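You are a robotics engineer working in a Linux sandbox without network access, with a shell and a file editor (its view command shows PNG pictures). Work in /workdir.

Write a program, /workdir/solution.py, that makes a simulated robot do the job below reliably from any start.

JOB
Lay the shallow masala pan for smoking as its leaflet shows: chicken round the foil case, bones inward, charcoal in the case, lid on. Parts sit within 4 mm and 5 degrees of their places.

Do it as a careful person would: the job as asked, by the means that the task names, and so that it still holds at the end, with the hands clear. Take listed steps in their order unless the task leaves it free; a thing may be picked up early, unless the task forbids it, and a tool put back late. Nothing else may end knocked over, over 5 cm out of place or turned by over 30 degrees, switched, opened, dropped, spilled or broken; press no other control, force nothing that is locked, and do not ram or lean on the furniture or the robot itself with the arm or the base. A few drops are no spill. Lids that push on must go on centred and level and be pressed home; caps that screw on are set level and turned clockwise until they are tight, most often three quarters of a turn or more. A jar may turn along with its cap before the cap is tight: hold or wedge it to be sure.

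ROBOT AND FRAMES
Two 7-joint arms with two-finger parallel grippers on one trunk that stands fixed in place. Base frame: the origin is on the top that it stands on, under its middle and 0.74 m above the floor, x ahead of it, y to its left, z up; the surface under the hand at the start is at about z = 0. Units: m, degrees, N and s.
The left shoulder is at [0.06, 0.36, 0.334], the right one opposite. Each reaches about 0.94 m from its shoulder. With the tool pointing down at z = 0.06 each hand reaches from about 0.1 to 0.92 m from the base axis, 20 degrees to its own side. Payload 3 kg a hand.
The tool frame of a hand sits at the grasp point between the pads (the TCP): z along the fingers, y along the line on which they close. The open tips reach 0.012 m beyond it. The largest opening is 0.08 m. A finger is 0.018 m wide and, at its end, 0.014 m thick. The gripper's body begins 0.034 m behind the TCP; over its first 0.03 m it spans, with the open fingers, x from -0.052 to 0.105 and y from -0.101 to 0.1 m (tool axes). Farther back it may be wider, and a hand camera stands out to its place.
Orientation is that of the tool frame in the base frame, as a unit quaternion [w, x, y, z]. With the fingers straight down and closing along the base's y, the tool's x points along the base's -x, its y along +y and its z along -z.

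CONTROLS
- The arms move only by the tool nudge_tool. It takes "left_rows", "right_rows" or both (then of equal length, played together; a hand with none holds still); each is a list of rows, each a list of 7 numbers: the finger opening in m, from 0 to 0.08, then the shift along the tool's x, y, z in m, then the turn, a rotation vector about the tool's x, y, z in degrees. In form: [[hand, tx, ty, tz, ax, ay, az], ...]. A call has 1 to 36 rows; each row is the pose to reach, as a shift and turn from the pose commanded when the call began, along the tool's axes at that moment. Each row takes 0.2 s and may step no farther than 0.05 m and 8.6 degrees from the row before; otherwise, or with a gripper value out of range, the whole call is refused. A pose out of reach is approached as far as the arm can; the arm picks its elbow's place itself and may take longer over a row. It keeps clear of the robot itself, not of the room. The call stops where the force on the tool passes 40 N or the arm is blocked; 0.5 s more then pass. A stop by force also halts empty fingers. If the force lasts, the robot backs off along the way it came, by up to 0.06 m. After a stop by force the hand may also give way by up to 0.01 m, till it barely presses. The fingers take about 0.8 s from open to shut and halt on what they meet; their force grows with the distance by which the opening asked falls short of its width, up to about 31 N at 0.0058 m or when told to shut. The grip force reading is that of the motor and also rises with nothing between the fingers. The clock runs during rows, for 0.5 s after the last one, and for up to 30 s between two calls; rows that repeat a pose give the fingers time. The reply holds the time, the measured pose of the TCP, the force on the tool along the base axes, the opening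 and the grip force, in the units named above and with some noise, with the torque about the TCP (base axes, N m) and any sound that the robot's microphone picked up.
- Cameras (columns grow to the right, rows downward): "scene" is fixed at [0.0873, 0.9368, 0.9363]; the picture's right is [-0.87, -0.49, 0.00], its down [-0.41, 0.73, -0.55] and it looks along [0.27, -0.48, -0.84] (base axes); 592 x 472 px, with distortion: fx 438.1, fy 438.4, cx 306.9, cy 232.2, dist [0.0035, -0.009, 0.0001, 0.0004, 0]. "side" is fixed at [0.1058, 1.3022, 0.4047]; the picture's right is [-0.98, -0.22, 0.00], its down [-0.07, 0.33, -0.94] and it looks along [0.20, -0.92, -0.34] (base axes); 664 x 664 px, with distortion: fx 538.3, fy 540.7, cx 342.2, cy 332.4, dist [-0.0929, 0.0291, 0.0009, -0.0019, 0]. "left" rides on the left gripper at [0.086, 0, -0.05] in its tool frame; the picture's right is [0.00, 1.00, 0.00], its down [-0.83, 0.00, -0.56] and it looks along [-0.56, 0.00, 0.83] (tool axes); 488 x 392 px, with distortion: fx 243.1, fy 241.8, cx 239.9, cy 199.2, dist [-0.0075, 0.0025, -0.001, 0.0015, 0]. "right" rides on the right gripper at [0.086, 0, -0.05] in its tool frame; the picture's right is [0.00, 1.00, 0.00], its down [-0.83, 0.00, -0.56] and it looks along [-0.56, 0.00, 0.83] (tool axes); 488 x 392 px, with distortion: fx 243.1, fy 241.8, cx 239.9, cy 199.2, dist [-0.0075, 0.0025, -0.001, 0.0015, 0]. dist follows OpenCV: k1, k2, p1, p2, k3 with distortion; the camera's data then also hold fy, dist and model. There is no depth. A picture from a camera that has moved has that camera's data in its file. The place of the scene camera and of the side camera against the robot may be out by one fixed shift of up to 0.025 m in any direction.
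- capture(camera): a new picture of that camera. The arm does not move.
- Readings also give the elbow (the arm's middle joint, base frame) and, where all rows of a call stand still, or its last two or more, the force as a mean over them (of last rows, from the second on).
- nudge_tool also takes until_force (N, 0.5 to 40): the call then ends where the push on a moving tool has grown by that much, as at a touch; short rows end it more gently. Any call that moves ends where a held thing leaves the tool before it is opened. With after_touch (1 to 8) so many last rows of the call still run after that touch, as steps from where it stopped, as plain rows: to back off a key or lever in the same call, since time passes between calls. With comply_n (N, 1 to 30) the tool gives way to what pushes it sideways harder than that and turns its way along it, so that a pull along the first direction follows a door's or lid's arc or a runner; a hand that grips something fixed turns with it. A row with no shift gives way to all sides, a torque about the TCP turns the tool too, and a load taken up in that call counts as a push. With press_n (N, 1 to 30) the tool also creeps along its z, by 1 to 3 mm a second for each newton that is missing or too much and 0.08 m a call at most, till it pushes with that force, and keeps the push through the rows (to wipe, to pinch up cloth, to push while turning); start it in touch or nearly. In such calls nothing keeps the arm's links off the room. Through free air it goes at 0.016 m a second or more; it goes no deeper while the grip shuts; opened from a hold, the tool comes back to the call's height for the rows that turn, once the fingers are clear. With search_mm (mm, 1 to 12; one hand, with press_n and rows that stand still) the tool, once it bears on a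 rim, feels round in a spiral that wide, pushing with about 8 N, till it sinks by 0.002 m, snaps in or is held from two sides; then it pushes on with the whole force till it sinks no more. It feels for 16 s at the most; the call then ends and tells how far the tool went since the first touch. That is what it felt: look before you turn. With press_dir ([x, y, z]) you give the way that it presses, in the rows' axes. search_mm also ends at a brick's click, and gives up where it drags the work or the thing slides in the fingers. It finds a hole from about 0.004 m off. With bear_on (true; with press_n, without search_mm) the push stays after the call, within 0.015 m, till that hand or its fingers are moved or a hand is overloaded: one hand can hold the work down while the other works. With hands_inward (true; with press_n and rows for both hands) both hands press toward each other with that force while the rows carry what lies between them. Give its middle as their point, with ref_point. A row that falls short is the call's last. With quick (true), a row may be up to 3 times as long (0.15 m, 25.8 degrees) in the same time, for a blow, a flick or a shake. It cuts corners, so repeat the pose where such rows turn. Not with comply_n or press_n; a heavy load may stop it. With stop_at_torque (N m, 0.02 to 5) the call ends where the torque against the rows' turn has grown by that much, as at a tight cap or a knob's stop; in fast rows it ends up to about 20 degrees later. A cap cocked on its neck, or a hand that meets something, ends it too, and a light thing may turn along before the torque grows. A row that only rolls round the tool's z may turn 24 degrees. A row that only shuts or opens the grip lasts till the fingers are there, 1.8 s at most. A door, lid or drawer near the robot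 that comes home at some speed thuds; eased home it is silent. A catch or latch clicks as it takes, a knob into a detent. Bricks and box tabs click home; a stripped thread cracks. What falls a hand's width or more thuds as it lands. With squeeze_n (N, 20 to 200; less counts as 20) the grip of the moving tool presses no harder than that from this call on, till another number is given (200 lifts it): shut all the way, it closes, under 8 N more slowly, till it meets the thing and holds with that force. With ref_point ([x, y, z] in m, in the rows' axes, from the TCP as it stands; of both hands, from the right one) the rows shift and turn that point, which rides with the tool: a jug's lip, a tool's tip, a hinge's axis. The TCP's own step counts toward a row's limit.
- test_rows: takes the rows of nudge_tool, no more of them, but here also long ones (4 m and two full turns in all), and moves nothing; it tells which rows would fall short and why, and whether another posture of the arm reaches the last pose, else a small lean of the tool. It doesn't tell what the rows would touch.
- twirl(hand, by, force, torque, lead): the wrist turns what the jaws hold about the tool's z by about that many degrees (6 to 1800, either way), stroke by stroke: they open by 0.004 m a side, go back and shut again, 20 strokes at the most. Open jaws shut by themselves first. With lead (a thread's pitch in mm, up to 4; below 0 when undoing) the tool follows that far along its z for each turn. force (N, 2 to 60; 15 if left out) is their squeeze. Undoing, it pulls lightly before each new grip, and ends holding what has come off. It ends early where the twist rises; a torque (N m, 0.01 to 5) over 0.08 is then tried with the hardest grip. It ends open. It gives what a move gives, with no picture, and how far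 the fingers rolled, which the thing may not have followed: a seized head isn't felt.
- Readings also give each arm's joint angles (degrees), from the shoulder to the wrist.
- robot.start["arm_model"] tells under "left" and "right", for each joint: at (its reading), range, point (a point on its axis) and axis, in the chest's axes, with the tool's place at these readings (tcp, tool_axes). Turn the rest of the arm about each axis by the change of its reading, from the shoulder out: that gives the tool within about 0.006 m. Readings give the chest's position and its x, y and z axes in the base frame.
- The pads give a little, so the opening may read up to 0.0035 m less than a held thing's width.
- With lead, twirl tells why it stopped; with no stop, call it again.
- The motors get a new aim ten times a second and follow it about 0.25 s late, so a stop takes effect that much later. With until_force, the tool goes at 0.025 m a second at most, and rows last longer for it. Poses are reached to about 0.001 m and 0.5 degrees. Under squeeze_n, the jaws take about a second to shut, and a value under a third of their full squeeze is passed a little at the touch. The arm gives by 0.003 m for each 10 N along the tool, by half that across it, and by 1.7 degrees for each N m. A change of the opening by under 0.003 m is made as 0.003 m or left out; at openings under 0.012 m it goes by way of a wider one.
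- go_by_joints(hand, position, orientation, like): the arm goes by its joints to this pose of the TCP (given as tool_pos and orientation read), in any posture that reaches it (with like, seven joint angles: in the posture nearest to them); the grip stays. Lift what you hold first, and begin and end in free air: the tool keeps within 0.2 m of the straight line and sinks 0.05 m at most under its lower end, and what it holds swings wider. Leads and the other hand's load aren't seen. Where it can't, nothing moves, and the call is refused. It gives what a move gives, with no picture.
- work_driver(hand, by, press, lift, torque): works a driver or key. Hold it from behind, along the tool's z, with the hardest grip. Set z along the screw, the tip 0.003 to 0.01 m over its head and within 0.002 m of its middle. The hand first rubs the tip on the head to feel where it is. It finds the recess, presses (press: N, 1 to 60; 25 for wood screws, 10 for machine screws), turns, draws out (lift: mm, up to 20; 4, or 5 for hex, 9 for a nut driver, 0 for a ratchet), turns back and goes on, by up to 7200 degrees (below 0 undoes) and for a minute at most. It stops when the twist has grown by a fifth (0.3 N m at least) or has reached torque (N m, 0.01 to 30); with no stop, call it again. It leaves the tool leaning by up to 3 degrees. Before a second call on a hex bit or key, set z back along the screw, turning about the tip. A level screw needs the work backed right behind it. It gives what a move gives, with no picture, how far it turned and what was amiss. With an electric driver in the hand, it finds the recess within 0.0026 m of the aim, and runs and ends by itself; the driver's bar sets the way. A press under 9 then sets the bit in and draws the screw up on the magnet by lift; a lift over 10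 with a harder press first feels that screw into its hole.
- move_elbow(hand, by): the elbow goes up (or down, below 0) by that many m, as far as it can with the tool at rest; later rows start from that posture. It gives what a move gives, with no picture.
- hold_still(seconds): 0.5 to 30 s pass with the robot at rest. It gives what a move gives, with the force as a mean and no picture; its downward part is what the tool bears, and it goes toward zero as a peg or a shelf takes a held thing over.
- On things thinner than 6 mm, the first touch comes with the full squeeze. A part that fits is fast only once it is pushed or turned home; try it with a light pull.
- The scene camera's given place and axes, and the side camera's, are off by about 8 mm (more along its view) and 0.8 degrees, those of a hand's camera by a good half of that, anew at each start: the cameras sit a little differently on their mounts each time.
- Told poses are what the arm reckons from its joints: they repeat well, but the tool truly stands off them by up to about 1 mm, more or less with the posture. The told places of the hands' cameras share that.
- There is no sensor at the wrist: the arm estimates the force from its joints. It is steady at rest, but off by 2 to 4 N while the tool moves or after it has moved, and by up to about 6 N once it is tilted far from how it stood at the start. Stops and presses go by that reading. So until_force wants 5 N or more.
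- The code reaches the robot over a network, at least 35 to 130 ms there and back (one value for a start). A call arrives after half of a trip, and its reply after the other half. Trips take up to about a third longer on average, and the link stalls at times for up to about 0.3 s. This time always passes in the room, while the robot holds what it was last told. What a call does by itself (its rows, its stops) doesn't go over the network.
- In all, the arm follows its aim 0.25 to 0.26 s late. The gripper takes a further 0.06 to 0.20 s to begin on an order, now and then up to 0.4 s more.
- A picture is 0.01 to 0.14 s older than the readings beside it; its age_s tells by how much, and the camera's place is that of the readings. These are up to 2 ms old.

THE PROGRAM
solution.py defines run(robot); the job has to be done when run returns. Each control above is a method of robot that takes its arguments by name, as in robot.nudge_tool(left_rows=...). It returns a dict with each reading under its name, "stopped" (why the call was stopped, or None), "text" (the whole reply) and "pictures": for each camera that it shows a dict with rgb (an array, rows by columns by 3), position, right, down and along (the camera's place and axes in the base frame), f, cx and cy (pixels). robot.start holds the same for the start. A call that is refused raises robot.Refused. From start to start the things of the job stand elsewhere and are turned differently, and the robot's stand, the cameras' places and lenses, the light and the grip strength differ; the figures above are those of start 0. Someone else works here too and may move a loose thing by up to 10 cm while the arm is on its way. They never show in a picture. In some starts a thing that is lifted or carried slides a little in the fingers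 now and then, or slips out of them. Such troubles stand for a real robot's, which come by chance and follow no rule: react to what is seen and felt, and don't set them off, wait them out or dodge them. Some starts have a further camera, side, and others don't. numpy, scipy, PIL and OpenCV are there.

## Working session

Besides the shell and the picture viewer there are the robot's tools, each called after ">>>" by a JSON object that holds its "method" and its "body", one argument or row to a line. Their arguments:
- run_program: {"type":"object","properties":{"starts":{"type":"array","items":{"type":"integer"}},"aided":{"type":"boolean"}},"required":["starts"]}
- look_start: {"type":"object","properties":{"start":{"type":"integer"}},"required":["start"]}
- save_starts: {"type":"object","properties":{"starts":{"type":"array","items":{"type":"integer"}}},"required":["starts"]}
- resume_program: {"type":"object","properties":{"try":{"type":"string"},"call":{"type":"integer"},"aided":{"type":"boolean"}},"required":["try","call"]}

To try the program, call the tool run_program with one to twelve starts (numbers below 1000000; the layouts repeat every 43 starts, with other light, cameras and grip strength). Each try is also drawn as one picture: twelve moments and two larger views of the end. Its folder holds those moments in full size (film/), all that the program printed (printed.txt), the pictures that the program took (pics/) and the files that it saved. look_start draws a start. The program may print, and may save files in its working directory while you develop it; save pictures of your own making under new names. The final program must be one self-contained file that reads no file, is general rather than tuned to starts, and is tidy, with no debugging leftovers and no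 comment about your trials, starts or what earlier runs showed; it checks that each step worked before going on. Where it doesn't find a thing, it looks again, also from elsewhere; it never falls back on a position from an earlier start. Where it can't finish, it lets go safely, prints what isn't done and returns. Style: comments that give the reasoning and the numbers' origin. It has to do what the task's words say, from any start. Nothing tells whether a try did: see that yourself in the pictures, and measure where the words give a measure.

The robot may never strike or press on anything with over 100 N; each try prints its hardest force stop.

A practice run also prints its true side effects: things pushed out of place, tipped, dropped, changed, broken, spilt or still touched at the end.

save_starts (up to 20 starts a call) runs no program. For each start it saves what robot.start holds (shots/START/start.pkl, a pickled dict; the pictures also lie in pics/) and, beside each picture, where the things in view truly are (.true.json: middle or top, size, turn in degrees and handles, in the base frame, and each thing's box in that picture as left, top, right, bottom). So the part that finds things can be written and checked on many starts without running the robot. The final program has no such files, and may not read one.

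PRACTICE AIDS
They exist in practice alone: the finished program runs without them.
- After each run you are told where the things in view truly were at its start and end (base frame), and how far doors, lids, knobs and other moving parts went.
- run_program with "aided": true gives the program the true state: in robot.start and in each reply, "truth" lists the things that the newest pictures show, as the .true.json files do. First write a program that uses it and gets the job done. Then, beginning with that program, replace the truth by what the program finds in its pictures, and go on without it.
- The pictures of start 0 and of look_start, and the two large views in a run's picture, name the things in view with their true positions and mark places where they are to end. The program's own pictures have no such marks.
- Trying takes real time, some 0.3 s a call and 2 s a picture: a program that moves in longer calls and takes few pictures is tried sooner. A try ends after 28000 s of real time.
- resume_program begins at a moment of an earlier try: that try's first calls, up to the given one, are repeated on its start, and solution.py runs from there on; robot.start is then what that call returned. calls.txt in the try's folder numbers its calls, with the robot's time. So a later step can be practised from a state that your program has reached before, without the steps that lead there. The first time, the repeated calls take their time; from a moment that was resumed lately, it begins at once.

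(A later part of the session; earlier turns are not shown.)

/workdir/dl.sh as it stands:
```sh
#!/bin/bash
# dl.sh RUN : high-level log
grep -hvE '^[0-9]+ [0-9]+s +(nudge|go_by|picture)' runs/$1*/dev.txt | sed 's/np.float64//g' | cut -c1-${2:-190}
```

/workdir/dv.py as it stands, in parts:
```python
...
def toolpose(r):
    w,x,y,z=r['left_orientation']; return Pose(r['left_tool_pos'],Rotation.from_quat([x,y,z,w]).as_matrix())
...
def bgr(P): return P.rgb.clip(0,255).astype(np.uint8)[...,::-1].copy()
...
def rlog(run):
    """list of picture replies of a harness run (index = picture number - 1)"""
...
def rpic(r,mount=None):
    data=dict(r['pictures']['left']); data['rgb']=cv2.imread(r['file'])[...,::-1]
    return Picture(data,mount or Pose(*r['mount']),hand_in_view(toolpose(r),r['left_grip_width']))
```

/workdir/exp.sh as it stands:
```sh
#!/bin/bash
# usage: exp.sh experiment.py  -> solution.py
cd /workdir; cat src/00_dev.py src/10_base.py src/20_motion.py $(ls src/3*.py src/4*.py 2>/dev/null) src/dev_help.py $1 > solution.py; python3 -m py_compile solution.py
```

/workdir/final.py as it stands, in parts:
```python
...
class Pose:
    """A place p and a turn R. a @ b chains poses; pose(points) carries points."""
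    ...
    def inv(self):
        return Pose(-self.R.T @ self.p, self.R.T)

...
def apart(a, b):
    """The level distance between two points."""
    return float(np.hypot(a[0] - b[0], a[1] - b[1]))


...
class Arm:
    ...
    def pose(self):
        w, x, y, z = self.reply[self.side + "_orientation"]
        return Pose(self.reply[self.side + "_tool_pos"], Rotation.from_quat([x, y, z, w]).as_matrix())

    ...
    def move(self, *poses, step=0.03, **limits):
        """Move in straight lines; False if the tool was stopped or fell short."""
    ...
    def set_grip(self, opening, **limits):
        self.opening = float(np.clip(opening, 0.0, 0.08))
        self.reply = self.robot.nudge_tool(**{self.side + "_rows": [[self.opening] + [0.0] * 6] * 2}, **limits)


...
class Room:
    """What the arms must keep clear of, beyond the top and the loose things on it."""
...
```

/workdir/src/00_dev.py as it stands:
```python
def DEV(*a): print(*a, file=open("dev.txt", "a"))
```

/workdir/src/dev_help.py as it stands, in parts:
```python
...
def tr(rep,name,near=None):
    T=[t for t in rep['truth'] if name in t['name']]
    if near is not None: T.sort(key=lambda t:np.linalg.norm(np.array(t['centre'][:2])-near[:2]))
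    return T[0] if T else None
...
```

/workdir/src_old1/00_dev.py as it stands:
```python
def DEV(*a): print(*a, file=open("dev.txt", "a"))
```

>>> {"method": "resume_program", "body": {
  "try": "030_start11",
  "call": 679,
  "aided": true
}}

```text
start 11: the program ran to its end; ended at 816 s after 9 calls; force stops 1, the hardest at 47 N; side effects: none; picture: runs/031_start11/film.png
truly, at the start (base frame, m): shallow masala pan middle [0.3, 0.464, 0.038], turned -1.0 degrees; marinated drumstick middle [0.263, 0.807, 0.019], turned -8.0 degrees; marinated drumstick middle [0.259, 0.739, 0.019], turned -8.0 degrees; marinated thigh chunk middle [0.253, 0.671, 0.02], turned -8.0 degrees; marinated drumstick middle [0.361, 0.8, 0.019], turned -4.0 degrees; marinated drumstick middle [0.356, 0.732, 0.019], turned -4.0 degrees; marinated thigh chunk middle [0.351, 0.664, 0.02], turned -4.0 degrees; marinated drumstick middle [0.459, 0.793, 0.019], turned 0.0 degrees; marinated drumstick middle [0.454, 0.725, 0.019], turned 0.0 degrees; marinated thigh chunk middle [0.449, 0.657, 0.02], turned 0.0 degrees; pleated foil case middle [0.556, 0.354, 0.015], turned 68.0 degrees; charcoal chunk middle [0.659, 0.229, 0.012], turned 151.0 degrees; domed pan lid middle [0.249, 0.154, 0.029], turned 163.0 degrees; green tikka cube middle [0.446, -0.055, 0.026], turned -83.0 degrees; orange tikka cube middle [0.378, -0.055, 0.026], turned -97.0 degrees; green tikka cube middle [0.446, -0.125, 0.026], turned -97.0 degrees
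truly, at the end (base frame, m): shallow masala pan middle [0.3, 0.465, 0.038], turned -1.0 degrees; marinated drumstick middle [0.374, 0.477, 0.023], turned 10.0 degrees; marinated drumstick middle [0.349, 0.523, 0.023], turned 49.0 degrees; marinated thigh chunk middle [0.301, 0.55, 0.024], turned 89.0 degrees; marinated drumstick middle [0.252, 0.524, 0.023], turned 131.0 degrees; marinated drumstick middle [0.225, 0.479, 0.023], turned 171.0 degrees; marinated thigh chunk middle [0.227, 0.425, 0.024], turned -152.0 degrees; marinated drumstick middle [0.271, 0.396, 0.023], turned -109.0 degrees; marinated drumstick middle [0.324, 0.395, 0.023], turned -70.0 degrees; marinated thigh chunk middle [0.372, 0.423, 0.024], turned -31.0 degrees; pleated foil case middle [0.301, 0.466, 0.023], turned 157.0 degrees; charcoal chunk middle [0.301, 0.463, 0.028], turned -1.0 degrees; domed pan lid middle [0.301, 0.466, 0.096], turned -126.0 degrees; steel chicken tray middle [0.355, 0.731, 0.006], turned -94.0 degrees; smoking leaflet middle [0.629, 0.65, 0.133], turned -90.0 degrees; three-armed handle middle [0.337, -0.66, 0.016], turned -90.0 degrees
truly, parts that move: light switch rocker turns from -7 (shut) to 7 (open) degrees: 7 at the start, 7 to 7 on the way, 7 at the end
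start [0.2999 0.465  0.2157] [-1.2, 0.4, -3.9] [([0.3, 0.465, 0.038], 0), ([0.301, 0.466, 0.023], 0), ([0.301, 0.466, 0.195], 1)]
fast [0.2998 0.4647 0.1253] [-0.5, -1.1, -3.2] [([0.3, 0.465, 0.038], 0), ([0.301, 0.466, 0.023], 0), ([0.301, 0.466, 0.104], 0)]
slow [0.2993 0.4649 0.1172] [-0.8, -0.3, -3.1] [([0.3, 0.465, 0.038], 0), ([0.301, 0.466, 0.023], 0), ([0.301, 0.466, 0.096], 0)]
open [0.2993 0.4649 0.1172] [-0.7, -0.3, 0.2] [([0.3, 0.465, 0.038], 0), ([0.301, 0.466, 0.023], 0), ([0.301, 0.466, 0.096], 0)]
up [0.2994 0.4648 0.1569] [-0.7, -0.3, 0.5] [([0.3, 0.465, 0.038], 0), ([0.301, 0.466, 0.023], 0), ([0.301, 0.466, 0.096], 0)]
```

```bash
cd /workdir && cat > x1.py <<'EOF'
def work(robot):
    room=Room(robot) if 'arm_model' in robot.start else None
    L=room.arms['left']; L.opening=0
    def rep(tag):
        r=robot.capture(camera='left')
        f=lambda k:np.round(np.array(tr(r,k)['centre'])*1000).astype(int).tolist()
        print(tag,(L.pose.p*1000).round(1),L.reply['left_ft_force'],f('masala')[:2],f('case')[:2],f('lid'),tr(r,'lid')['tilt'],file=open('o.txt','a'))
        return r
    R=L.aim.R
    for dx,dy in ((0.001,0),(0.002,0.0),(0.0035,0),(-0.004,-0.003),(0.001,0.004)):
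        r=rep('start %s %s'%(dx,dy)); c=np.array(tr(r,'masala')['centre'][:2])+[dx,dy]
        L.move(Pose([*c,0.135],R))
        for z in (0.127,0.124,0.121,0.117):
            L.move(Pose([*c,z],R),step=0.002,until_force=7); rep('  ')
        L.move(Pose([*c,0.15],R),step=0.005)
EOF
./exp.sh x1.py
```

```text
(no output)
```

>>> {"method": "resume_program", "body": {
  "try": "030_start11",
  "call": 679,
  "aided": true
}}

```text
start 11: the program ran to its end; ended at 849 s after 55 calls; force stops 0; side effects: dum lid is still touched; picture: runs/032_start11/film.png
truly, at the start (base frame, m): shallow masala pan middle [0.3, 0.464, 0.038], turned -1.0 degrees; marinated drumstick middle [0.263, 0.807, 0.019], turned -8.0 degrees; marinated drumstick middle [0.259, 0.739, 0.019], turned -8.0 degrees; marinated thigh chunk middle [0.253, 0.671, 0.02], turned -8.0 degrees; marinated drumstick middle [0.361, 0.8, 0.019], turned -4.0 degrees; marinated drumstick middle [0.356, 0.732, 0.019], turned -4.0 degrees; marinated thigh chunk middle [0.351, 0.664, 0.02], turned -4.0 degrees; marinated drumstick middle [0.459, 0.793, 0.019], turned 0.0 degrees; marinated drumstick middle [0.454, 0.725, 0.019], turned 0.0 degrees; marinated thigh chunk middle [0.449, 0.657, 0.02], turned 0.0 degrees; pleated foil case middle [0.556, 0.354, 0.015], turned 68.0 degrees; charcoal chunk middle [0.659, 0.229, 0.012], turned 151.0 degrees; domed pan lid middle [0.249, 0.154, 0.029], turned 163.0 degrees; green tikka cube middle [0.446, -0.055, 0.026], turned -83.0 degrees; orange tikka cube middle [0.378, -0.055, 0.026], turned -97.0 degrees; green tikka cube middle [0.446, -0.125, 0.026], turned -97.0 degrees
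truly, at the end (base frame, m): shallow masala pan middle [0.3, 0.464, 0.038], turned -1.0 degrees; marinated drumstick middle [0.349, 0.522, 0.023], turned 49.0 degrees; marinated thigh chunk middle [0.301, 0.548, 0.024], turned 89.0 degrees; marinated drumstick middle [0.252, 0.523, 0.023], turned 131.0 degrees; marinated drumstick middle [0.225, 0.478, 0.023], turned 171.0 degrees; marinated drumstick middle [0.271, 0.394, 0.023], turned -110.0 degrees; marinated drumstick middle [0.323, 0.393, 0.023], turned -71.0 degrees; marinated thigh chunk middle [0.372, 0.421, 0.024], turned -32.0 degrees; charcoal chunk middle [0.3, 0.462, 0.028], turned -1.0 degrees; domed pan lid middle [0.302, 0.469, 0.129], turned -126.0 degrees; steel chicken tray middle [0.355, 0.731, 0.006], turned -94.0 degrees; smoking leaflet middle [0.629, 0.65, 0.133], turned -90.0 degrees; three-armed handle middle [0.337, -0.66, 0.016], turned -90.0 degrees; chilli cup middle [0.245, -0.84, 0.021], turned -90.0 degrees; cumin cup middle [0.105, -0.84, 0.021], turned -90.0 degrees
```

```bash
cd /workdir && cat runs/032*/o.txt
```

```text
start 0.001 0 [299.8 464.9 215.8] [-1.2, 0.4, -3.9] [300, 465] [301, 466] [301, 466, 195] 1
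   [301.5 465.2 127.2] [-1.4, 0.2, -4.5] [300, 465] [301, 466] [303, 466, 106] 1
   [301.2 464.9 124. ] [-4.0, -1.5, -0.6] [300, 465] [301, 466] [302, 466, 103] 0
   [300.7 465.  121.4] [-6.4, -0.9, -0.6] [301, 465] [302, 466] [303, 466, 101] 1
   [300.5 464.9 120.3] [-4.2, -1.0, -1.2] [301, 465] [302, 466] [302, 466, 99] 2
start 0.002 0.0 [302.4 465.9 149.7] [-1.5, 0.2, -4.4] [301, 465] [302, 466] [304, 467, 129] 2
   [304.2 465.3 127. ] [-1.0, 0.2, -3.8] [301, 465] [302, 466] [306, 466, 106] 2
   [304.2 465.5 123.6] [-1.4, 0.8, -2.4] [301, 465] [302, 466] [306, 466, 103] 2
   [304.1 465.8 122.5] [-3.7, 1.5, -0.1] [301, 465] [302, 466] [306, 467, 102] 2
   [304.2 466.  122.2] [-1.8, -0.1, -2.0] [301, 465] [302, 466] [306, 467, 101] 3
start 0.0035 0 [303.1 464.6 150.2] [-0.5, 0.6, -3.8] [301, 465] [302, 466] [305, 466, 129] 2
   [304.3 464.2 127.1] [-1.4, 0.6, -3.1] [301, 465] [302, 466] [306, 465, 106] 2
   [304.4 464.6 124.3] [0.2, 0.1, -3.2] [301, 465] [302, 466] [306, 465, 103] 2
   [304.3 464.3 123.1] [-0.7, 0.3, -3.4] [301, 465] [302, 466] [306, 465, 102] 3
   [304.8 464.6 123.1] [-2.5, -0.9, -1.2] [301, 465] [302, 466] [307, 465, 102] 3
start -0.004 -0.003 [304.2 464.2 149.6] [-0.9, -0.6, -3.5] [301, 465] [302, 466] [306, 465, 129] 3
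   [297.6 461.9 128.1] [0.9, 2.7, -0.8] [301, 465] [302, 466] [300, 463, 107] 2
   [298.  462.5 125.3] [3.0, 2.8, -1.1] [301, 465] [302, 465] [300, 463, 104] 1
   [297.8 462.6 122.4] [2.6, 4.6, -0.4] [300, 464] [301, 465] [299, 463, 102] 1
   [298.4 462.8 120. ] [1.2, 2.3, -2.6] [300, 464] [301, 464] [300, 463, 99] 1
start 0.001 0.004 [295.3 461.1 149.1] [-1.7, 0.2, -4.7] [300, 464] [301, 464] [297, 462, 128] 0
   [298.8 467.  127.2] [-1.8, 1.1, -4.0] [300, 464] [301, 464] [300, 468, 106] 0
   [299.7 467.1 124.1] [-2.1, -0.9, -1.7] [300, 464] [301, 464] [301, 468, 103] 0
   [299.2 466.6 123.9] [-1.8, 0.6, -3.7] [300, 464] [301, 464] [301, 468, 103] 1
   [299.2 466.7 123.9] [0.1, -0.3, -2.5] [300, 464] [301, 464] [301, 468, 103] 1
```

```bash
cd /workdir && cat > x1.py <<'EOF'
def work(robot):
    room=Room(robot) if 'arm_model' in robot.start else None
    L=room.arms['left']; L.opening=0
    def rep(tag):
        r=robot.capture(camera='left')
        f=lambda k:np.round(np.array(tr(r,k)['centre'])*1000).astype(int).tolist()
        print(tag,(L.pose.p*1000).round(1),L.reply['left_ft_force'],f('masala')[:2],f('case')[:2],f('lid'),tr(r,'lid')['tilt'],file=open('o.txt','a'))
        return r
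    R=L.aim.R
    L.aim=Pose([0.3,0.4652,0.217],R)
    for dx,dy in ((0,0),(0.0005,-0.0005),(0.001,0),(0,0.001)):
        r=rep('start %s %s'%(dx,dy)); c=np.array([0.2996,0.4647])+[dx,dy]
        L.move(Pose([*c,0.157],R),Pose([*c,0.125],R)); rep('  fast')
        L.move(Pose([*c,0.117],R),step=0.002,until_force=7); rep('  slow')
        L.set_grip(0.051); rep('  open')
        L.set_grip(0); rep('  shut')
        L.move(Pose([*c,0.135],R),step=0.004)
        L.move(Pose([*c,0.217],R))
EOF
./exp.sh x1.py
```

```text
(no output)
```

>>> {"method": "resume_program", "body": {
  "try": "030_start11",
  "call": 679,
  "aided": true
}}

```text
start 11: the program ran to its end; ended at 845 s after 44 calls; force stops 0; side effects: dum lid is still touched; picture: runs/033_start11/film.png
truly, at the start (base frame, m): shallow masala pan middle [0.3, 0.464, 0.038], turned -1.0 degrees; marinated drumstick middle [0.263, 0.807, 0.019], turned -8.0 degrees; marinated drumstick middle [0.259, 0.739, 0.019], turned -8.0 degrees; marinated thigh chunk middle [0.253, 0.671, 0.02], turned -8.0 degrees; marinated drumstick middle [0.361, 0.8, 0.019], turned -4.0 degrees; marinated drumstick middle [0.356, 0.732, 0.019], turned -4.0 degrees; marinated thigh chunk middle [0.351, 0.664, 0.02], turned -4.0 degrees; marinated drumstick middle [0.459, 0.793, 0.019], turned 0.0 degrees; marinated drumstick middle [0.454, 0.725, 0.019], turned 0.0 degrees; marinated thigh chunk middle [0.449, 0.657, 0.02], turned 0.0 degrees; pleated foil case middle [0.556, 0.354, 0.015], turned 68.0 degrees; charcoal chunk middle [0.659, 0.229, 0.012], turned 151.0 degrees; domed pan lid middle [0.249, 0.154, 0.029], turned 163.0 degrees; green tikka cube middle [0.446, -0.055, 0.026],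 turned -83.0 degrees; orange tikka cube middle [0.378, -0.055, 0.026], turned -97.0 degrees; green tikka cube middle [0.446, -0.125, 0.026], turned -97.0 degrees
truly, at the end (base frame, m): shallow masala pan middle [0.302, 0.466, 0.038], turned 0.0 degrees; marinated drumstick middle [0.347, 0.52, 0.023], turned 50.0 degrees; marinated thigh chunk middle [0.298, 0.547, 0.024], turned 89.0 degrees; marinated drumstick middle [0.251, 0.521, 0.023], turned 128.0 degrees; marinated drumstick middle [0.228, 0.475, 0.023], turned 173.0 degrees; marinated thigh chunk middle [0.228, 0.421, 0.024], turned -152.0 degrees; marinated drumstick middle [0.273, 0.395, 0.023], turned -109.0 degrees; marinated drumstick middle [0.323, 0.393, 0.023], turned -70.0 degrees; marinated thigh chunk middle [0.371, 0.421, 0.024], turned -31.0 degrees; pleated foil case middle [0.3, 0.465, 0.023], turned 158.0 degrees; charcoal chunk middle [0.301, 0.46, 0.028], turned 1.0 degrees; domed pan lid middle [0.302, 0.467, 0.194], turned -126.0 degrees; steel chicken tray middle [0.355, 0.731, 0.006], turned -94.0 degrees; smoking leaflet middle [0.629, 0.65, 0.133], turned -90.0 degrees; three-armed handle middle [0.337, -0.66, 0.016], turned -90.0 degrees; chilli cup middle [0.245, -0.84, 0.021], turned -90.0 degrees
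```

```bash
cd /workdir && cat runs/033*/o.txt
```

```text
start 0 0 [299.8 464.9 215.8] [-1.2, 0.4, -3.9] [300, 465] [301, 466] [301, 466, 195] 1
  fast [299.8 464.5 123.2] [-1.0, -0.2, -4.4] [300, 465] [301, 466] [301, 465, 103] 0
  slow [299.3 464.8 117. ] [-3.3, 1.2, -0.4] [300, 465] [301, 466] [301, 465, 96] 0
  open [299.1 464.8 116.9] [-1.3, -0.1, 0.2] [300, 465] [301, 466] [301, 465, 96] 0
  shut [299.1 464.8 116.9] [-1.1, 0.0, 0.6] [300, 465] [301, 466] [301, 465, 96] 0
start 0.0005 -0.0005 [299.3 464.4 216.1] [-1.5, 0.3, -4.1] [300, 465] [301, 466] [301, 465, 195] 1
  fast [300.3 464.3 123.2] [-1.2, 0.4, -3.2] [300, 465] [301, 466] [302, 465, 103] 0
  slow [299.9 464.5 116.8] [-1.3, -0.6, -3.1] [301, 465] [302, 466] [301, 465, 96] 0
  open [299.9 464.5 116.7] [-1.0, -0.6, 0.0] [302, 465] [300, 464] [302, 465, 96] 0
  shut [299.9 464.3 116.7] [-1.3, 0.6, 2.2] [302, 465] [300, 464] [302, 465, 96] 0
start 0.001 0 [300.4 463.6 217.6] [-2.3, -0.4, -4.5] [302, 465] [300, 464] [302, 465, 197] 0
  fast [301.3 464.7 125.4] [-1.1, -0.3, -4.3] [302, 465] [300, 464] [303, 466, 105] 0
  slow [300.4 464.  116.9] [-3.5, 0.0, -2.6] [302, 465] [300, 464] [302, 465, 96] 0
  open [301.3 464.7 117. ] [-0.7, 0.2, 0.0] [302, 465] [300, 464] [302, 465, 96] 0
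  shut [301.3 464.6 117. ] [-0.6, 0.5, 0.4] [302, 465] [300, 464] [302, 465, 96] 0
start 0 0.001 [300.6 464.  217.6] [-0.8, 0.4, -3.7] [302, 465] [300, 464] [302, 464, 197] 0
  fast [299.9 464.8 125.3] [-1.7, -2.8, -3.6] [302, 465] [300, 464] [302, 466, 102] 1
  slow [300.  464.9 119.4] [-1.5, -0.2, -2.0] [302, 466] [300, 465] [302, 466, 96] 0
  open [300.1 464.9 119.5] [-1.5, -0.3, 1.3] [302, 466] [300, 465] [302, 466, 96] 0
  shut [300.  464.9 119.4] [-1.4, -0.4, 1.5] [302, 466] [300, 465] [302, 466, 96] 0
```

```bash
cd /workdir && cat > x1.py <<'EOF'
def work(robot):
    room=Room(robot) if 'arm_model' in robot.start else None
    L=room.arms['left']; L.opening=0
    last=[None]
    def rep(tag):
        r=robot.capture(camera='left')
        f=lambda k:np.array(tr(r,k)['centre'])*1000
        C=np.array([t['centre'][:2] for t in r['truth'] if any(k in t['name'] for k in ('marinated','case','charcoal'))])*1000
        d=''
        if last[0] is not None:
            D=cdist(C,last[0]); k=D.argmin(1); ok=D.min(1)<15; d=(C-last[0][k])[ok].mean(0).round(1)
        last[0]=C
        print(tag,(L.pose.p*1000).round(1),L.reply['left_ft_force'],f('masala')[:2],f('lid'),tr(r,'lid')['tilt'],'moved',d,file=open('o.txt','a'))
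        return r
    R=L.aim.R
    L.aim=Pose([0.3,0.4652,0.217],R)
    L.move(Pose([0.3,0.4652,0.14],R))
    rng=np.random.default_rng(1)
    for i in range(20):
        o=rng.uniform(-0.0012,0.0012,2)*(i>=4); dz=(0.002,0.0005,-0.0005,-0.0015)[i%4]
        r=rep('start %s %s'%((o*1000).round(1),dz)); 
        by=np.array(tr(r,'masala')['centre'][:2])+o-tr(r,'lid')['centre'][:2]
        c=L.aim.p[:2]+by; z=L.aim.p[2]-(tr(r,'lid')['centre'][2]-0.096)
        L.move(Pose([*c,z+0.014],R),step=0.005)
        L.move(Pose([*c,z+dz],R),step=0.002); rep('  down')
        L.set_grip(0.051); rep('  open')
        L.set_grip(0)
        L.move(Pose([*c,0.14],R),step=0.003)
EOF
./exp.sh x1.py
```

```text
(no output)
```

>>> {"method": "resume_program", "body": {
  "try": "030_start11",
  "call": 679,
  "aided": true
}}

```text
start 11: the program ran to its end; ended at 970 s after 161 calls; force stops 1, the hardest at 40 N; side effects: dum lid is still touched; picture: runs/034_start11/film.png
truly, at the start (base frame, m): shallow masala pan middle [0.3, 0.464, 0.038], turned -1.0 degrees; marinated drumstick middle [0.263, 0.807, 0.019], turned -8.0 degrees; marinated drumstick middle [0.259, 0.739, 0.019], turned -8.0 degrees; marinated thigh chunk middle [0.253, 0.671, 0.02], turned -8.0 degrees; marinated drumstick middle [0.361, 0.8, 0.019], turned -4.0 degrees; marinated drumstick middle [0.356, 0.732, 0.019], turned -4.0 degrees; marinated thigh chunk middle [0.351, 0.664, 0.02], turned -4.0 degrees; marinated drumstick middle [0.459, 0.793, 0.019], turned 0.0 degrees; marinated drumstick middle [0.454, 0.725, 0.019], turned 0.0 degrees; marinated thigh chunk middle [0.449, 0.657, 0.02], turned 0.0 degrees; pleated foil case middle [0.556, 0.354, 0.015], turned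 68.0 degrees; charcoal chunk middle [0.659, 0.229, 0.012], turned 151.0 degrees; domed pan lid middle [0.249, 0.154, 0.029], turned 163.0 degrees; green tikka cube middle [0.446, -0.055, 0.026], turned -83.0 degrees; orange tikka cube middle [0.378, -0.055, 0.026], turned -97.0 degrees; green tikka cube middle [0.446, -0.125, 0.026], turned -97.0 degrees
truly, at the end (base frame, m): shallow masala pan middle [0.306, 0.468, 0.038], turned -2.0 degrees; marinated thigh chunk middle [0.294, 0.548, 0.024], turned 93.0 degrees; marinated drumstick middle [0.251, 0.519, 0.023], turned 127.0 degrees; marinated drumstick middle [0.232, 0.481, 0.023], turned 161.0 degrees; marinated drumstick middle [0.265, 0.403, 0.023], turned -115.0 degrees; marinated drumstick middle [0.313, 0.394, 0.023], turned -76.0 degrees; marinated thigh chunk middle [0.361, 0.418, 0.024], turned -36.0 degrees; charcoal chunk middle [0.296, 0.461, 0.028], turned -2.0 degrees; domed pan lid middle [0.305, 0.467, 0.116], turned -122.0 degrees; steel chicken tray middle [0.355, 0.731, 0.006], turned -94.0 degrees; smoking leaflet middle [0.629, 0.65, 0.133], turned -90.0 degrees; three-armed handle middle [0.337, -0.66, 0.016], turned -90.0 degrees; chilli cup middle [0.245, -0.84, 0.021], turned -90.0 degrees; cumin cup middle [0.105, -0.84, 0.021], turned -90.0 degrees
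```

```bash
cd /workdir && cat runs/034*/o.txt | tr -s ' '
```

```text
start [0. 0.] 0.002 [300. 464.9 137.8] [-1.3, 0.8, -4.1] [300. 465.] [301. 466. 117.] 0 moved 
 down [299.1 464. 119.8] [-0.9, -1.2, -3.2] [300. 465.] [300. 465. 99.] 1 moved [0. 0.]
 open [299. 464. 119.7] [-2.1, 0.6, 0.8] [300. 465.] [300. 465. 96.] 0 moved [0. 0.]
start [-0. 0.] 0.0005 [299.5 464. 138.8] [-0.8, -1.0, -4.2] [300. 465.] [301. 464. 115.] 0 moved [0. 0.]
 down [298.5 465. 120.8] [-0.8, 0.0, -3.5] [300. 465.] [300. 465. 97.] 0 moved [0. 0.]
 open [298.5 464.9 120.7] [-0.2, 0.1, 1.4] [300. 465.] [300. 465. 96.] 0 moved [0. 0.]
start [-0. -0.] -0.0005 [298.1 465.1 138.6] [-2.2, 0.1, -5.3] [300. 465.] [299. 466. 114.] 0 moved [0. 0.]
 down [299.1 464. 120.5] [-2.2, 0.5, -3.8] [300. 465.] [300. 465. 96.] 0 moved [0. 0.]
 open [299.1 464. 120.3] [-2.3, -0.1, 0.1] [300. 465.] [300. 465. 96.] 0 moved [0. 0.]
start [ 0. -0.] -0.0015 [299.2 463.9 138.6] [-0.2, 0.9, -4.4] [300. 465.] [300. 464. 114.] 0 moved [0. 0.]
 down [299.3 465.2 120. ] [-1.2, -0.4, -3.2] [301. 465.] [301. 466. 98.] 1 moved [-1.5 -1.8]
 open [299.4 465.2 119.3] [-0.6, -0.7, 0.8] [301. 465.] [301. 466. 96.] 0 moved [0. 0.]
start [ 0.1 -1.1] 0.002 [299.4 465.4 138.7] [-2.2, 0.3, -5.2] [301. 468.] [301. 467. 118.] 1 moved [-4.9 3.1]
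 down [299.1 465.2 119.1] [-1.6, 2.4, -2.4] [301. 468.] [301. 466. 99.] 1 moved [ 0. -0.1]
 open [299.1 465. 118.9] [-0.6, 0.3, 1.1] [301. 468.] [301. 467. 96.] 0 moved [0. 0.]
start [0.6 0.1] 0.0005 [299.1 464.1 138.6] [-1.5, -0.6, -4.5] [302. 467.] [301. 465. 118.] 1 moved [ 2. -1.3]
 down [300.8 466.4 117.3] [-4.1, -1.4, -3.8] [302. 467.] [303. 467. 97.] 0 moved [0. 0.2]
 open [300.7 466.3 117.4] [-1.6, -0.5, 0.5] [302. 467.] [303. 467. 96.] 0 moved [0. 0.]
start [-0.4 0.7] -0.0005 [301. 467.4 138.5] [-1.0, -0.4, -4.3] [302. 467.] [303. 468. 117.] 0 moved [0. 0.]
 down [300. 466.5 117.3] [0.6, -0.1, -4.2] [302. 467.] [302. 467. 96.] 0 moved [0. 0.]
 open [299.9 466.4 117.2] [-0.8, 0.1, 0.3] [302. 467.] [302. 467. 96.] 0 moved [0. 0.]
start [-0.5 -0.1] -0.0015 [299.8 466.4 138.4] [-0.6, -0.1, -4.4] [304. 467.] [303. 468. 119.] 1 moved [0.6 0.4]
 down [300.1 465.9 115.7] [-0.3, 0.0, -0.4] [304. 467.] [303. 467. 96.] 0 moved [0. 0.]
 open [300. 465.8 115.7] [-1.0, -0.2, 0.4] [304. 467.] [303. 467. 96.] 0 moved [0. 0.]
start [-0.9 -0.2] 0.002 [299.5 465.5 138.2] [-1.1, -0.8, -5.2] [304. 467.] [303. 467. 119.] 0 moved [-1.2 -2.5]
 down [299.9 465.4 118. ] [-0.1, -0.2, -3.5] [304. 467.] [304. 467. 99.] 0 moved [0. 0.]
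 open [299.9 465.4 118. ] [-1.0, -0.8, 0.3] [304. 467.] [303. 467. 96.] 0 moved [0. 0.]
start [-0.7 -0.6] 0.0005 [300.5 464.8 139.1] [-1.5, 0.7, -4.9] [306. 467.] [305. 467. 118.] 0 moved [1.6 0.6]
 down [300.9 463.9 118.2] [0.0, 0.8, -3.9] [306. 467.] [306. 466. 97.] 0 moved [0. 0.]
 open [300.8 463.9 118.2] [-1.1, 0.8, 1.0] [306. 467.] [306. 466. 96.] 0 moved [0. 0.]
start [ 0.6 -0.5] -0.0005 [300.7 463.6 139.5] [-1.0, -0.3, -5.4] [305. 467.] [306. 466. 118.] 1 moved [-3. 1.1]
 down [300.9 464.4 117.8] [-3.0, -0.7, -1.8] [305. 467.] [306. 467. 96.] 0 moved [0. 0.]
 open [301. 464.2 116.5] [-1.3, 0.1, 1.0] [305. 467.] [306. 467. 96.] 0 moved [0. 0.]
start [-0. 1.2] -0.0015 [300.3 464.4 139. ] [-1.3, -1.2, -4.5] [305. 467.] [306. 467. 118.] 0 moved [0. 0.]
 down [299.3 465. 116.9] [-2.0, -4.1, 0.2] [306. 468.] [305. 468. 97.] 0 moved [0.9 0.1]
 open [299.6 465.5 116.2] [-2.2, 0.2, -0.2] [306. 468.] [304. 468. 96.] 0 moved [ 0.1 -0.1]
start [1.1 0.5] 0.002 [298.9 465.8 139. ] [-1.5, -0.8, -4.6] [306. 468.] [304. 468. 119.] 0 moved [0. 0.]
 down [302.4 465.9 119. ] [-2.7, 0.2, -3.5] [306. 468.] [307. 468. 99.] 1 moved [0.3 0. ]
 open [302.7 466.2 118.7] [-1.5, -0.1, -0.6] [306. 468.] [307. 468. 96.] 0 moved [0.1 0. ]
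start [ 0.1 -0.5] 0.0005 [302.7 466.8 139.6] [-2.2, 0.3, -4.9] [306. 468.] [308. 469. 117.] 0 moved [0. 0.]
 down [300.9 465.1 119.2] [-0.8, -0.2, -2.8] [306. 468.] [306. 467. 97.] 0 moved [0. 0.]
 open [301.4 464.2 119.3] [-1.4, 0.7, 0.6] [306. 468.] [306. 467. 96.] 0 moved [0. 0.]
start [-0.8 1.1] -0.0005 [300.5 464.5 139.3] [-1.4, -0.3, -5.1] [306. 468.] [305. 467. 116.] 0 moved [0. 0.]
 down [300.7 466.6 119.3] [-2.2, 0.3, -2.2] [306. 468.] [306. 469. 96.] 0 moved [0. 0.]
 open [300.7 466.6 119.2] [-1.9, 0.5, 1.5] [306. 468.] [306. 469. 96.] 0 moved [0. 0.]
start [ 0. -0.9] -0.0015 [301.2 466.9 139.8] [-1.1, 0.7, -5.3] [306. 468.] [306. 469. 116.] 0 moved [0. 0.]
 down [300.7 464.9 119.2] [-0.7, 0.0, -2.0] [306. 468.] [305. 467. 96.] 0 moved [0. 0.]
 open [300.6 465. 118.2] [-1.1, 0.0, 1.2] [306. 468.] [305. 467. 96.] 0 moved [0. 0.]
start [0.3 0.7] 0.002 [301.2 464.6 139.6] [-1.9, 0.3, -3.8] [306. 468.] [306. 467. 117.] 0 moved [0. 0.]
 down [301. 466.5 120.6] [-1.8, 1.4, -4.7] [306. 468.] [306. 469. 98.] 0 moved [0. 0.]
 open [301. 466.6 120.6] [-1.7, 0.6, 0.5] [306. 468.] [306. 469. 96.] 0 moved [0. 0.]
start [0.3 1. ] 0.0005 [301.1 466.1 140.1] [-1.5, 0.6, -4.2] [306. 468.] [306. 468. 116.] 0 moved [0. 0.]
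 down [301.3 467.2 120.4] [-0.4, -0.3, -2.1] [306. 468.] [306. 469. 96.] 0 moved [0. 0.]
 open [301.3 467.2 120.4] [-0.9, 0.9, 1.2] [306. 468.] [306. 469. 96.] 0 moved [0. 0.]
start [-1.1 0.1] -0.0005 [301. 467.8 139.7] [-1.2, -0.7, -3.6] [306. 468.] [306. 470. 115.] 0 moved [0. 0.]
 down [300.6 465.8 120.5] [-0.7, 0.1, -3.5] [306. 468.] [305. 468. 96.] 0 moved [0. 0.]
 open [300.5 465.8 120.4] [-1.0, 0.1, 0.6] [306. 468.] [305. 468. 96.] 0 moved [0. 0.]
start [-0.1 -1.1] -0.0015 [300.4 465.6 139.8] [-1.6, -0.6, -4.8] [306. 468.] [305. 468. 115.] 0 moved [0. 0.]
 down [301.5 464.2 120.4] [-1.3, 0.0, 0.8] [306. 468.] [306. 467. 96.] 0 moved [0. 0.]
 open [301.3 464.2 120.4] [-0.9, -0.5, 1.3] [306. 468.] [306. 467. 96.] 0 moved [0. 0.]
```

```bash
cd /workdir && awk '($1>=160 && $1<=170) || ($1>=216 && $1<=231)' runs/030_start11/dev.txt | cut -c1-200; cat > q1.py <<'EOF'
from dv import *
L=rlog('030_start11')
ims=[]
for i,r in enumerate(L):
    if r and (r['call'] in range(150,173) or r['call'] in range(214,240)):
        T=toolpose(r); t=tr(r,'drumstick',T.p)
        print(i,r['call'],r['tag'],T.p.round(3),t['centre'],t['yaw'],t['tilt'],(T.inv()(t['centre'])*1000).round(1))
EOF
python3 q1.py
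```

```text
160 219s       nudge [0.2836, 0.484, 0.1276] [-128, 20, 116, 166, -58, 69, -14] [-0.9, 0.1, 0.4] 0.0294   
162 219s    picture 29 set_down
162 219s   check pan True 1.98 [-0.5 -0.1  0. ] [0.299  0.4645 0.    ] yaw -0.8 tilt 0 ERR -1.0 0.5 yaw 0.2 (true z 0.0380 tilt 0)
163 221s       nudge [0.2506, 0.5224, 0.035] [-139, -23, 123, 167, -49, 26, -18] [-1.7, 0.9, 1.7] 0.0294   
164 222s       nudge [0.2515, 0.5223, 0.028] [-140, -25, 125, 167, -48, 24, -18] [-1.6, 1.7, 3.7] 0.0294 STOPPED stopped in row 5 (left hand): the force on the tool changed by as much as was asked; th
165 224s       nudge [0.2515, 0.5223, 0.028] [-140, -25, 125, 167, -48, 24, -18] [-2.0, 1.4, 2.2] 0.0373   
166 225s       nudge [0.2525, 0.5206, 0.0671] [-129, -9, 110, 169, -56, 38, -18] [-0.8, -0.6, 0.9] 0.0373   
167 225s    picture 30 set_down
168 226s       nudge [0.2525, 0.5208, 0.067] [-129, -9, 110, 169, -56, 38, -18] [-1.7, 1.2, 1.0] 0.0373 STOPPED stopped in row 1 (left hand): the arm was blocked (arm near the robot's body); the comma
168 226s   !! set_down the hand was held up match 1.98
168 226s   !! advance the hand was held up match 1.98
169 228s       nudge [0.2518, 0.521, 0.1302] [-148, 23, 124, 170, -65, 68, -18] [-1.5, 0.9, 1.7] 0.0373   
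169 228s  FIND drumstick
169 228s  FIND pan
170 229s       go_by [0.2992, 0.4642, 0.2474] [-144, 49, 127, 157, -35, 88, 14] [-1.4, 0.3, 0.2] 0.0373   
216 277s       nudge [0.2585, 0.7389, 0.0233] [-131, 42, 54, 146, 46, 12, 42] [-0.1, 0.6, 1.8] 0.0297   
217 277s    picture 42 take
218 279s       nudge [0.259, 0.7387, 0.1231] [-147, 22, 73, 151, 51, 27, 49] [0.1, 1.1, -0.7] 0.0294   
218 279s  SET drumstick pan [0.049 0.058 0.024] 50
219 280s       go_by [0.2608, 0.7375, 0.1254] [-134, 11, 66, 150, 20, 28, 38] [0.2, 0.7, -0.6] 0.0294   
220 282s       go_by [0.2688, 0.7478, 0.1476] [-119, 2, 57, 150, -16, 27, 30] [-0.9, 1.8, 0.5] 0.0294   
221 284s       go_by [0.2923, 0.7615, 0.1925] [-114, -6, 58, 149, -54, 28, 24] [0.0, 1.6, 1.0] 0.0294   
222 285s       go_by [0.3335, 0.7636, 0.2577] [-108, -18, 58, 149, -87, 27, 14] [-0.6, 0.4, 1.5] 0.0294   
223 287s       go_by [0.3802, 0.6344, 0.1876] [-93, -17, 58, 157, -121, 22, 10] [-0.2, 1.6, 1.2] 0.0294   
224 288s       go_by [0.3445, 0.5162, 0.1276] [-78, -17, 57, 166, -154, 15, 4] [1.8, 2.4, -0.2] 0.0294   
225 289s       nudge [0.3451, 0.5165, 0.1271] [-78, -16, 57, 166, -154, 15, 4] [0.5, 2.1, 0.6] 0.0294   
227 289s    picture 43 set_down
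227 289s   check pan True 2.15 [0.4 1.1 0. ] [0.2992 0.4645 0.    ] yaw -1.1 tilt 0 ERR -0.8 0.5 yaw -0.1 (true z 0.0380 tilt 0)
228 291s       nudge [0.3482, 0.5199, 0.0439] [-88, 19, 54, 166, -151, 45, -22] [-1.8, 0.9, 5.8] 0.0135 STOPPED stopped in row 5 (left hand): the force on the tool passed its limit at 47 N (the readin
228 291s   !! set_down it has slipped out of the fingers match 2.15
228 291s   !! advance it has slipped out of the fingers match 2.15
229 293s       nudge [0.3483, 0.5194, 0.0441] [-88, 18, 54, 166, -150, 45, -22] [-0.7, 2.7, 2.3] 0.0221   
230 295s       nudge [0.3489, 0.5199, 0.1299] [-80, -17, 59, 165, -156, 14, 6] [0.2, 1.8, -0.2] 0.0221   
230 295s  FIND drumstick
230 295s  FIND tray
231 296s       go_by [0.4323, 0.6024, 0.1902] [-80, -10, 52, 155, -122, 29, -5] [-0.8, 1.9, 0.6] 0.0221   
27 151 approach [0.36  0.801 0.063] [0.361, 0.8, 0.019] -4.0 0 [-28.7   1.3  33. ]
28 155 take [0.361 0.801 0.023] [0.361, 0.801, 0.019] -3.0 0 [-2.5 -0.1  3.4]
29 162 set_down [0.284 0.484 0.128] [0.284, 0.486, 0.123] 131.0 1 [-2.1  1.6  4.3]
30 167 set_down [0.252 0.521 0.067] [0.252, 0.524, 0.023] 131.0 0 [-27.2   1.8  34.9]
31 172 find/find [0.3   0.465 0.247] [0.373, 0.475, 0.023] 10.0 0 [-157.6    9.7  175.5]
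42 217 take [0.258 0.739 0.023] [0.258, 0.739, 0.019] -8.0 0 [-3.2 -0.   2.9]
43 227 set_down [0.345 0.516 0.127] [0.346, 0.516, 0.123] 51.0 3 [-2.6  1.   3.2]
44 236 find/find [0.356 0.731 0.244] [0.356, 0.732, 0.019] -4.0 0 [-91.4   0.5 205.1]
45 239 find [0.261 0.74  0.249] [0.356, 0.732, 0.019] -4.0 0 [-180.2   -7.3  171.4]
```

```bash
cd /workdir && awk '($1==228 || $1==168)' runs/030_start11/dev.txt | cut -c100-700; ./dl.sh 030_start11 150 | awk '$1>=245 && $1<=310'; cat > q1.py <<'EOF'
from dv import *
L=rlog('030_start11')
ims=[bgr(rpic(L[i])) for i in (42,43)]
for i,r in enumerate(L):
    if r and r['call'] in range(230,300):
        t=tr(r,'drumstick',np.array([0.349,0.523])); print(i,r['call'],toolpose(r).p.round(2),t['centre'],t['yaw'],t['tilt'])
        if len(ims)<3 and apart(toolpose(r).p,(0.3,0.465))<0.1: ims.append(bgr(rpic(r)))
cv2.imwrite('v/a.png',np.hstack(ims))
EOF
python3 q1.py
```

```text
0373 STOPPED stopped in row 1 (left hand): the arm was blocked (arm near the robot's body); the commanded pose is now the measured one  


0135 STOPPED stopped in row 5 (left hand): the force on the tool passed its limit at 47 N (the readings are from after the stop); the commanded pose is now the measured one  


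245 316s   confirm drumstick False [0.27, 0.36] [0.4164 0.6016 0.0195] yaw 7.6 tilt 0 ERR 63.4 80.6 yaw -35.4 (true z 0.0230 tilt 0)
268 345s   confirm drumstick False [0.4, 0.6] [0.5365 0.7159 0.0195] yaw -76.0 tilt 0 ERR 82.5 -9.1 yaw -76.0 (true z 0.0190 tilt 0)
272 349s   confirm drumstick False [0.28, 0.27] [0.3967 0.5335 0.0195] yaw -30.6 tilt 0 ERR 43.7 12.5 yaw -73.6 (true z 0.0230 tilt 0)
280 360s   confirm drumstick True [0.34, 0.75] [0.352  0.5202 0.0235] yaw 42.9 tilt 0 ERR -1.0 -0.8 yaw -0.1 (true z 0.0230 tilt 0)
280 360s  TAKE drumstick [0.352 0.52  0.024] yaw 43 lean 42 width 0.030 cost 262
287 370s    REFUSED go_by_joints it found no way there; nothing moved
291 373s   see drumstick [0.96] [0.3528 0.522  0.0235] yaw 43.4 tilt 0 ERR -0.2 1.0 yaw 0.4 (true z 0.0230 tilt 0)
293 374s   see drumstick [0.93] [0.3528 0.5221 0.0235] yaw 43.4 tilt 0 ERR -0.2 1.1 yaw 0.4 (true z 0.0230 tilt 0)
298 381s  SET drumstick pan [0.049 0.058 0.024] 50
301 382s   check pan True 2.15 [0.5 1.1 0. ] [0.2995 0.4652 0.    ] yaw -1.1 tilt 0 ERR -0.5 0.2 yaw -0.1 (true z 0.0380 tilt 0)
308 389s   see drumstick [0.98] [0.348  0.5241 0.0235] yaw 49.1 tilt 0 ERR 0.0 1.1 yaw 0.1 (true z 0.0230 tilt 0)
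308 389s  LAID drumstick seen [0.5 2.2 0. ] [0.  0.  0.3] TRUE [-0.4  1.8 -0.5] yaw 0 tilt 0
308 389s LAY drumstick
308 389s  TAKE drumstick [0.355 0.732 0.02 ] yaw -3 lean 42 width 0.030 cost 8
44 236 [0.36 0.73 0.24] [0.353, 0.521, 0.023] 43.0 0
45 239 [0.26 0.74 0.25] [0.353, 0.521, 0.023] 43.0 0
46 242 [0.18 0.81 0.15] [0.353, 0.521, 0.023] 43.0 0
47 245 [0.38 0.6  0.15] [0.353, 0.521, 0.023] 43.0 0
48 250 [0.46 0.3  0.54] [0.353, 0.521, 0.023] 43.0 0
49 253 [0.44 0.7  0.47] [0.353, 0.521, 0.023] 43.0 0
50 258 [ 0.44 -0.1   0.47] [0.353, 0.521, 0.023] 43.0 0
51 264 [0.36 0.73 0.25] [0.353, 0.521, 0.023] 43.0 0
52 268 [0.5  0.72 0.15] [0.353, 0.521, 0.023] 43.0 0
53 272 [0.42 0.53 0.16] [0.353, 0.521, 0.023] 43.0 0
54 276 [0.3  0.46 0.26] [0.353, 0.521, 0.023] 43.0 0
55 280 [0.37 0.52 0.16] [0.353, 0.521, 0.023] 43.0 0
56 291 [0.35 0.52 0.13] [0.353, 0.521, 0.023] 43.0 0
57 293 [0.35 0.52 0.07] [0.353, 0.521, 0.023] 43.0 0
58 297 [0.35 0.52 0.03] [0.353, 0.521, 0.023] 44.0 1
```

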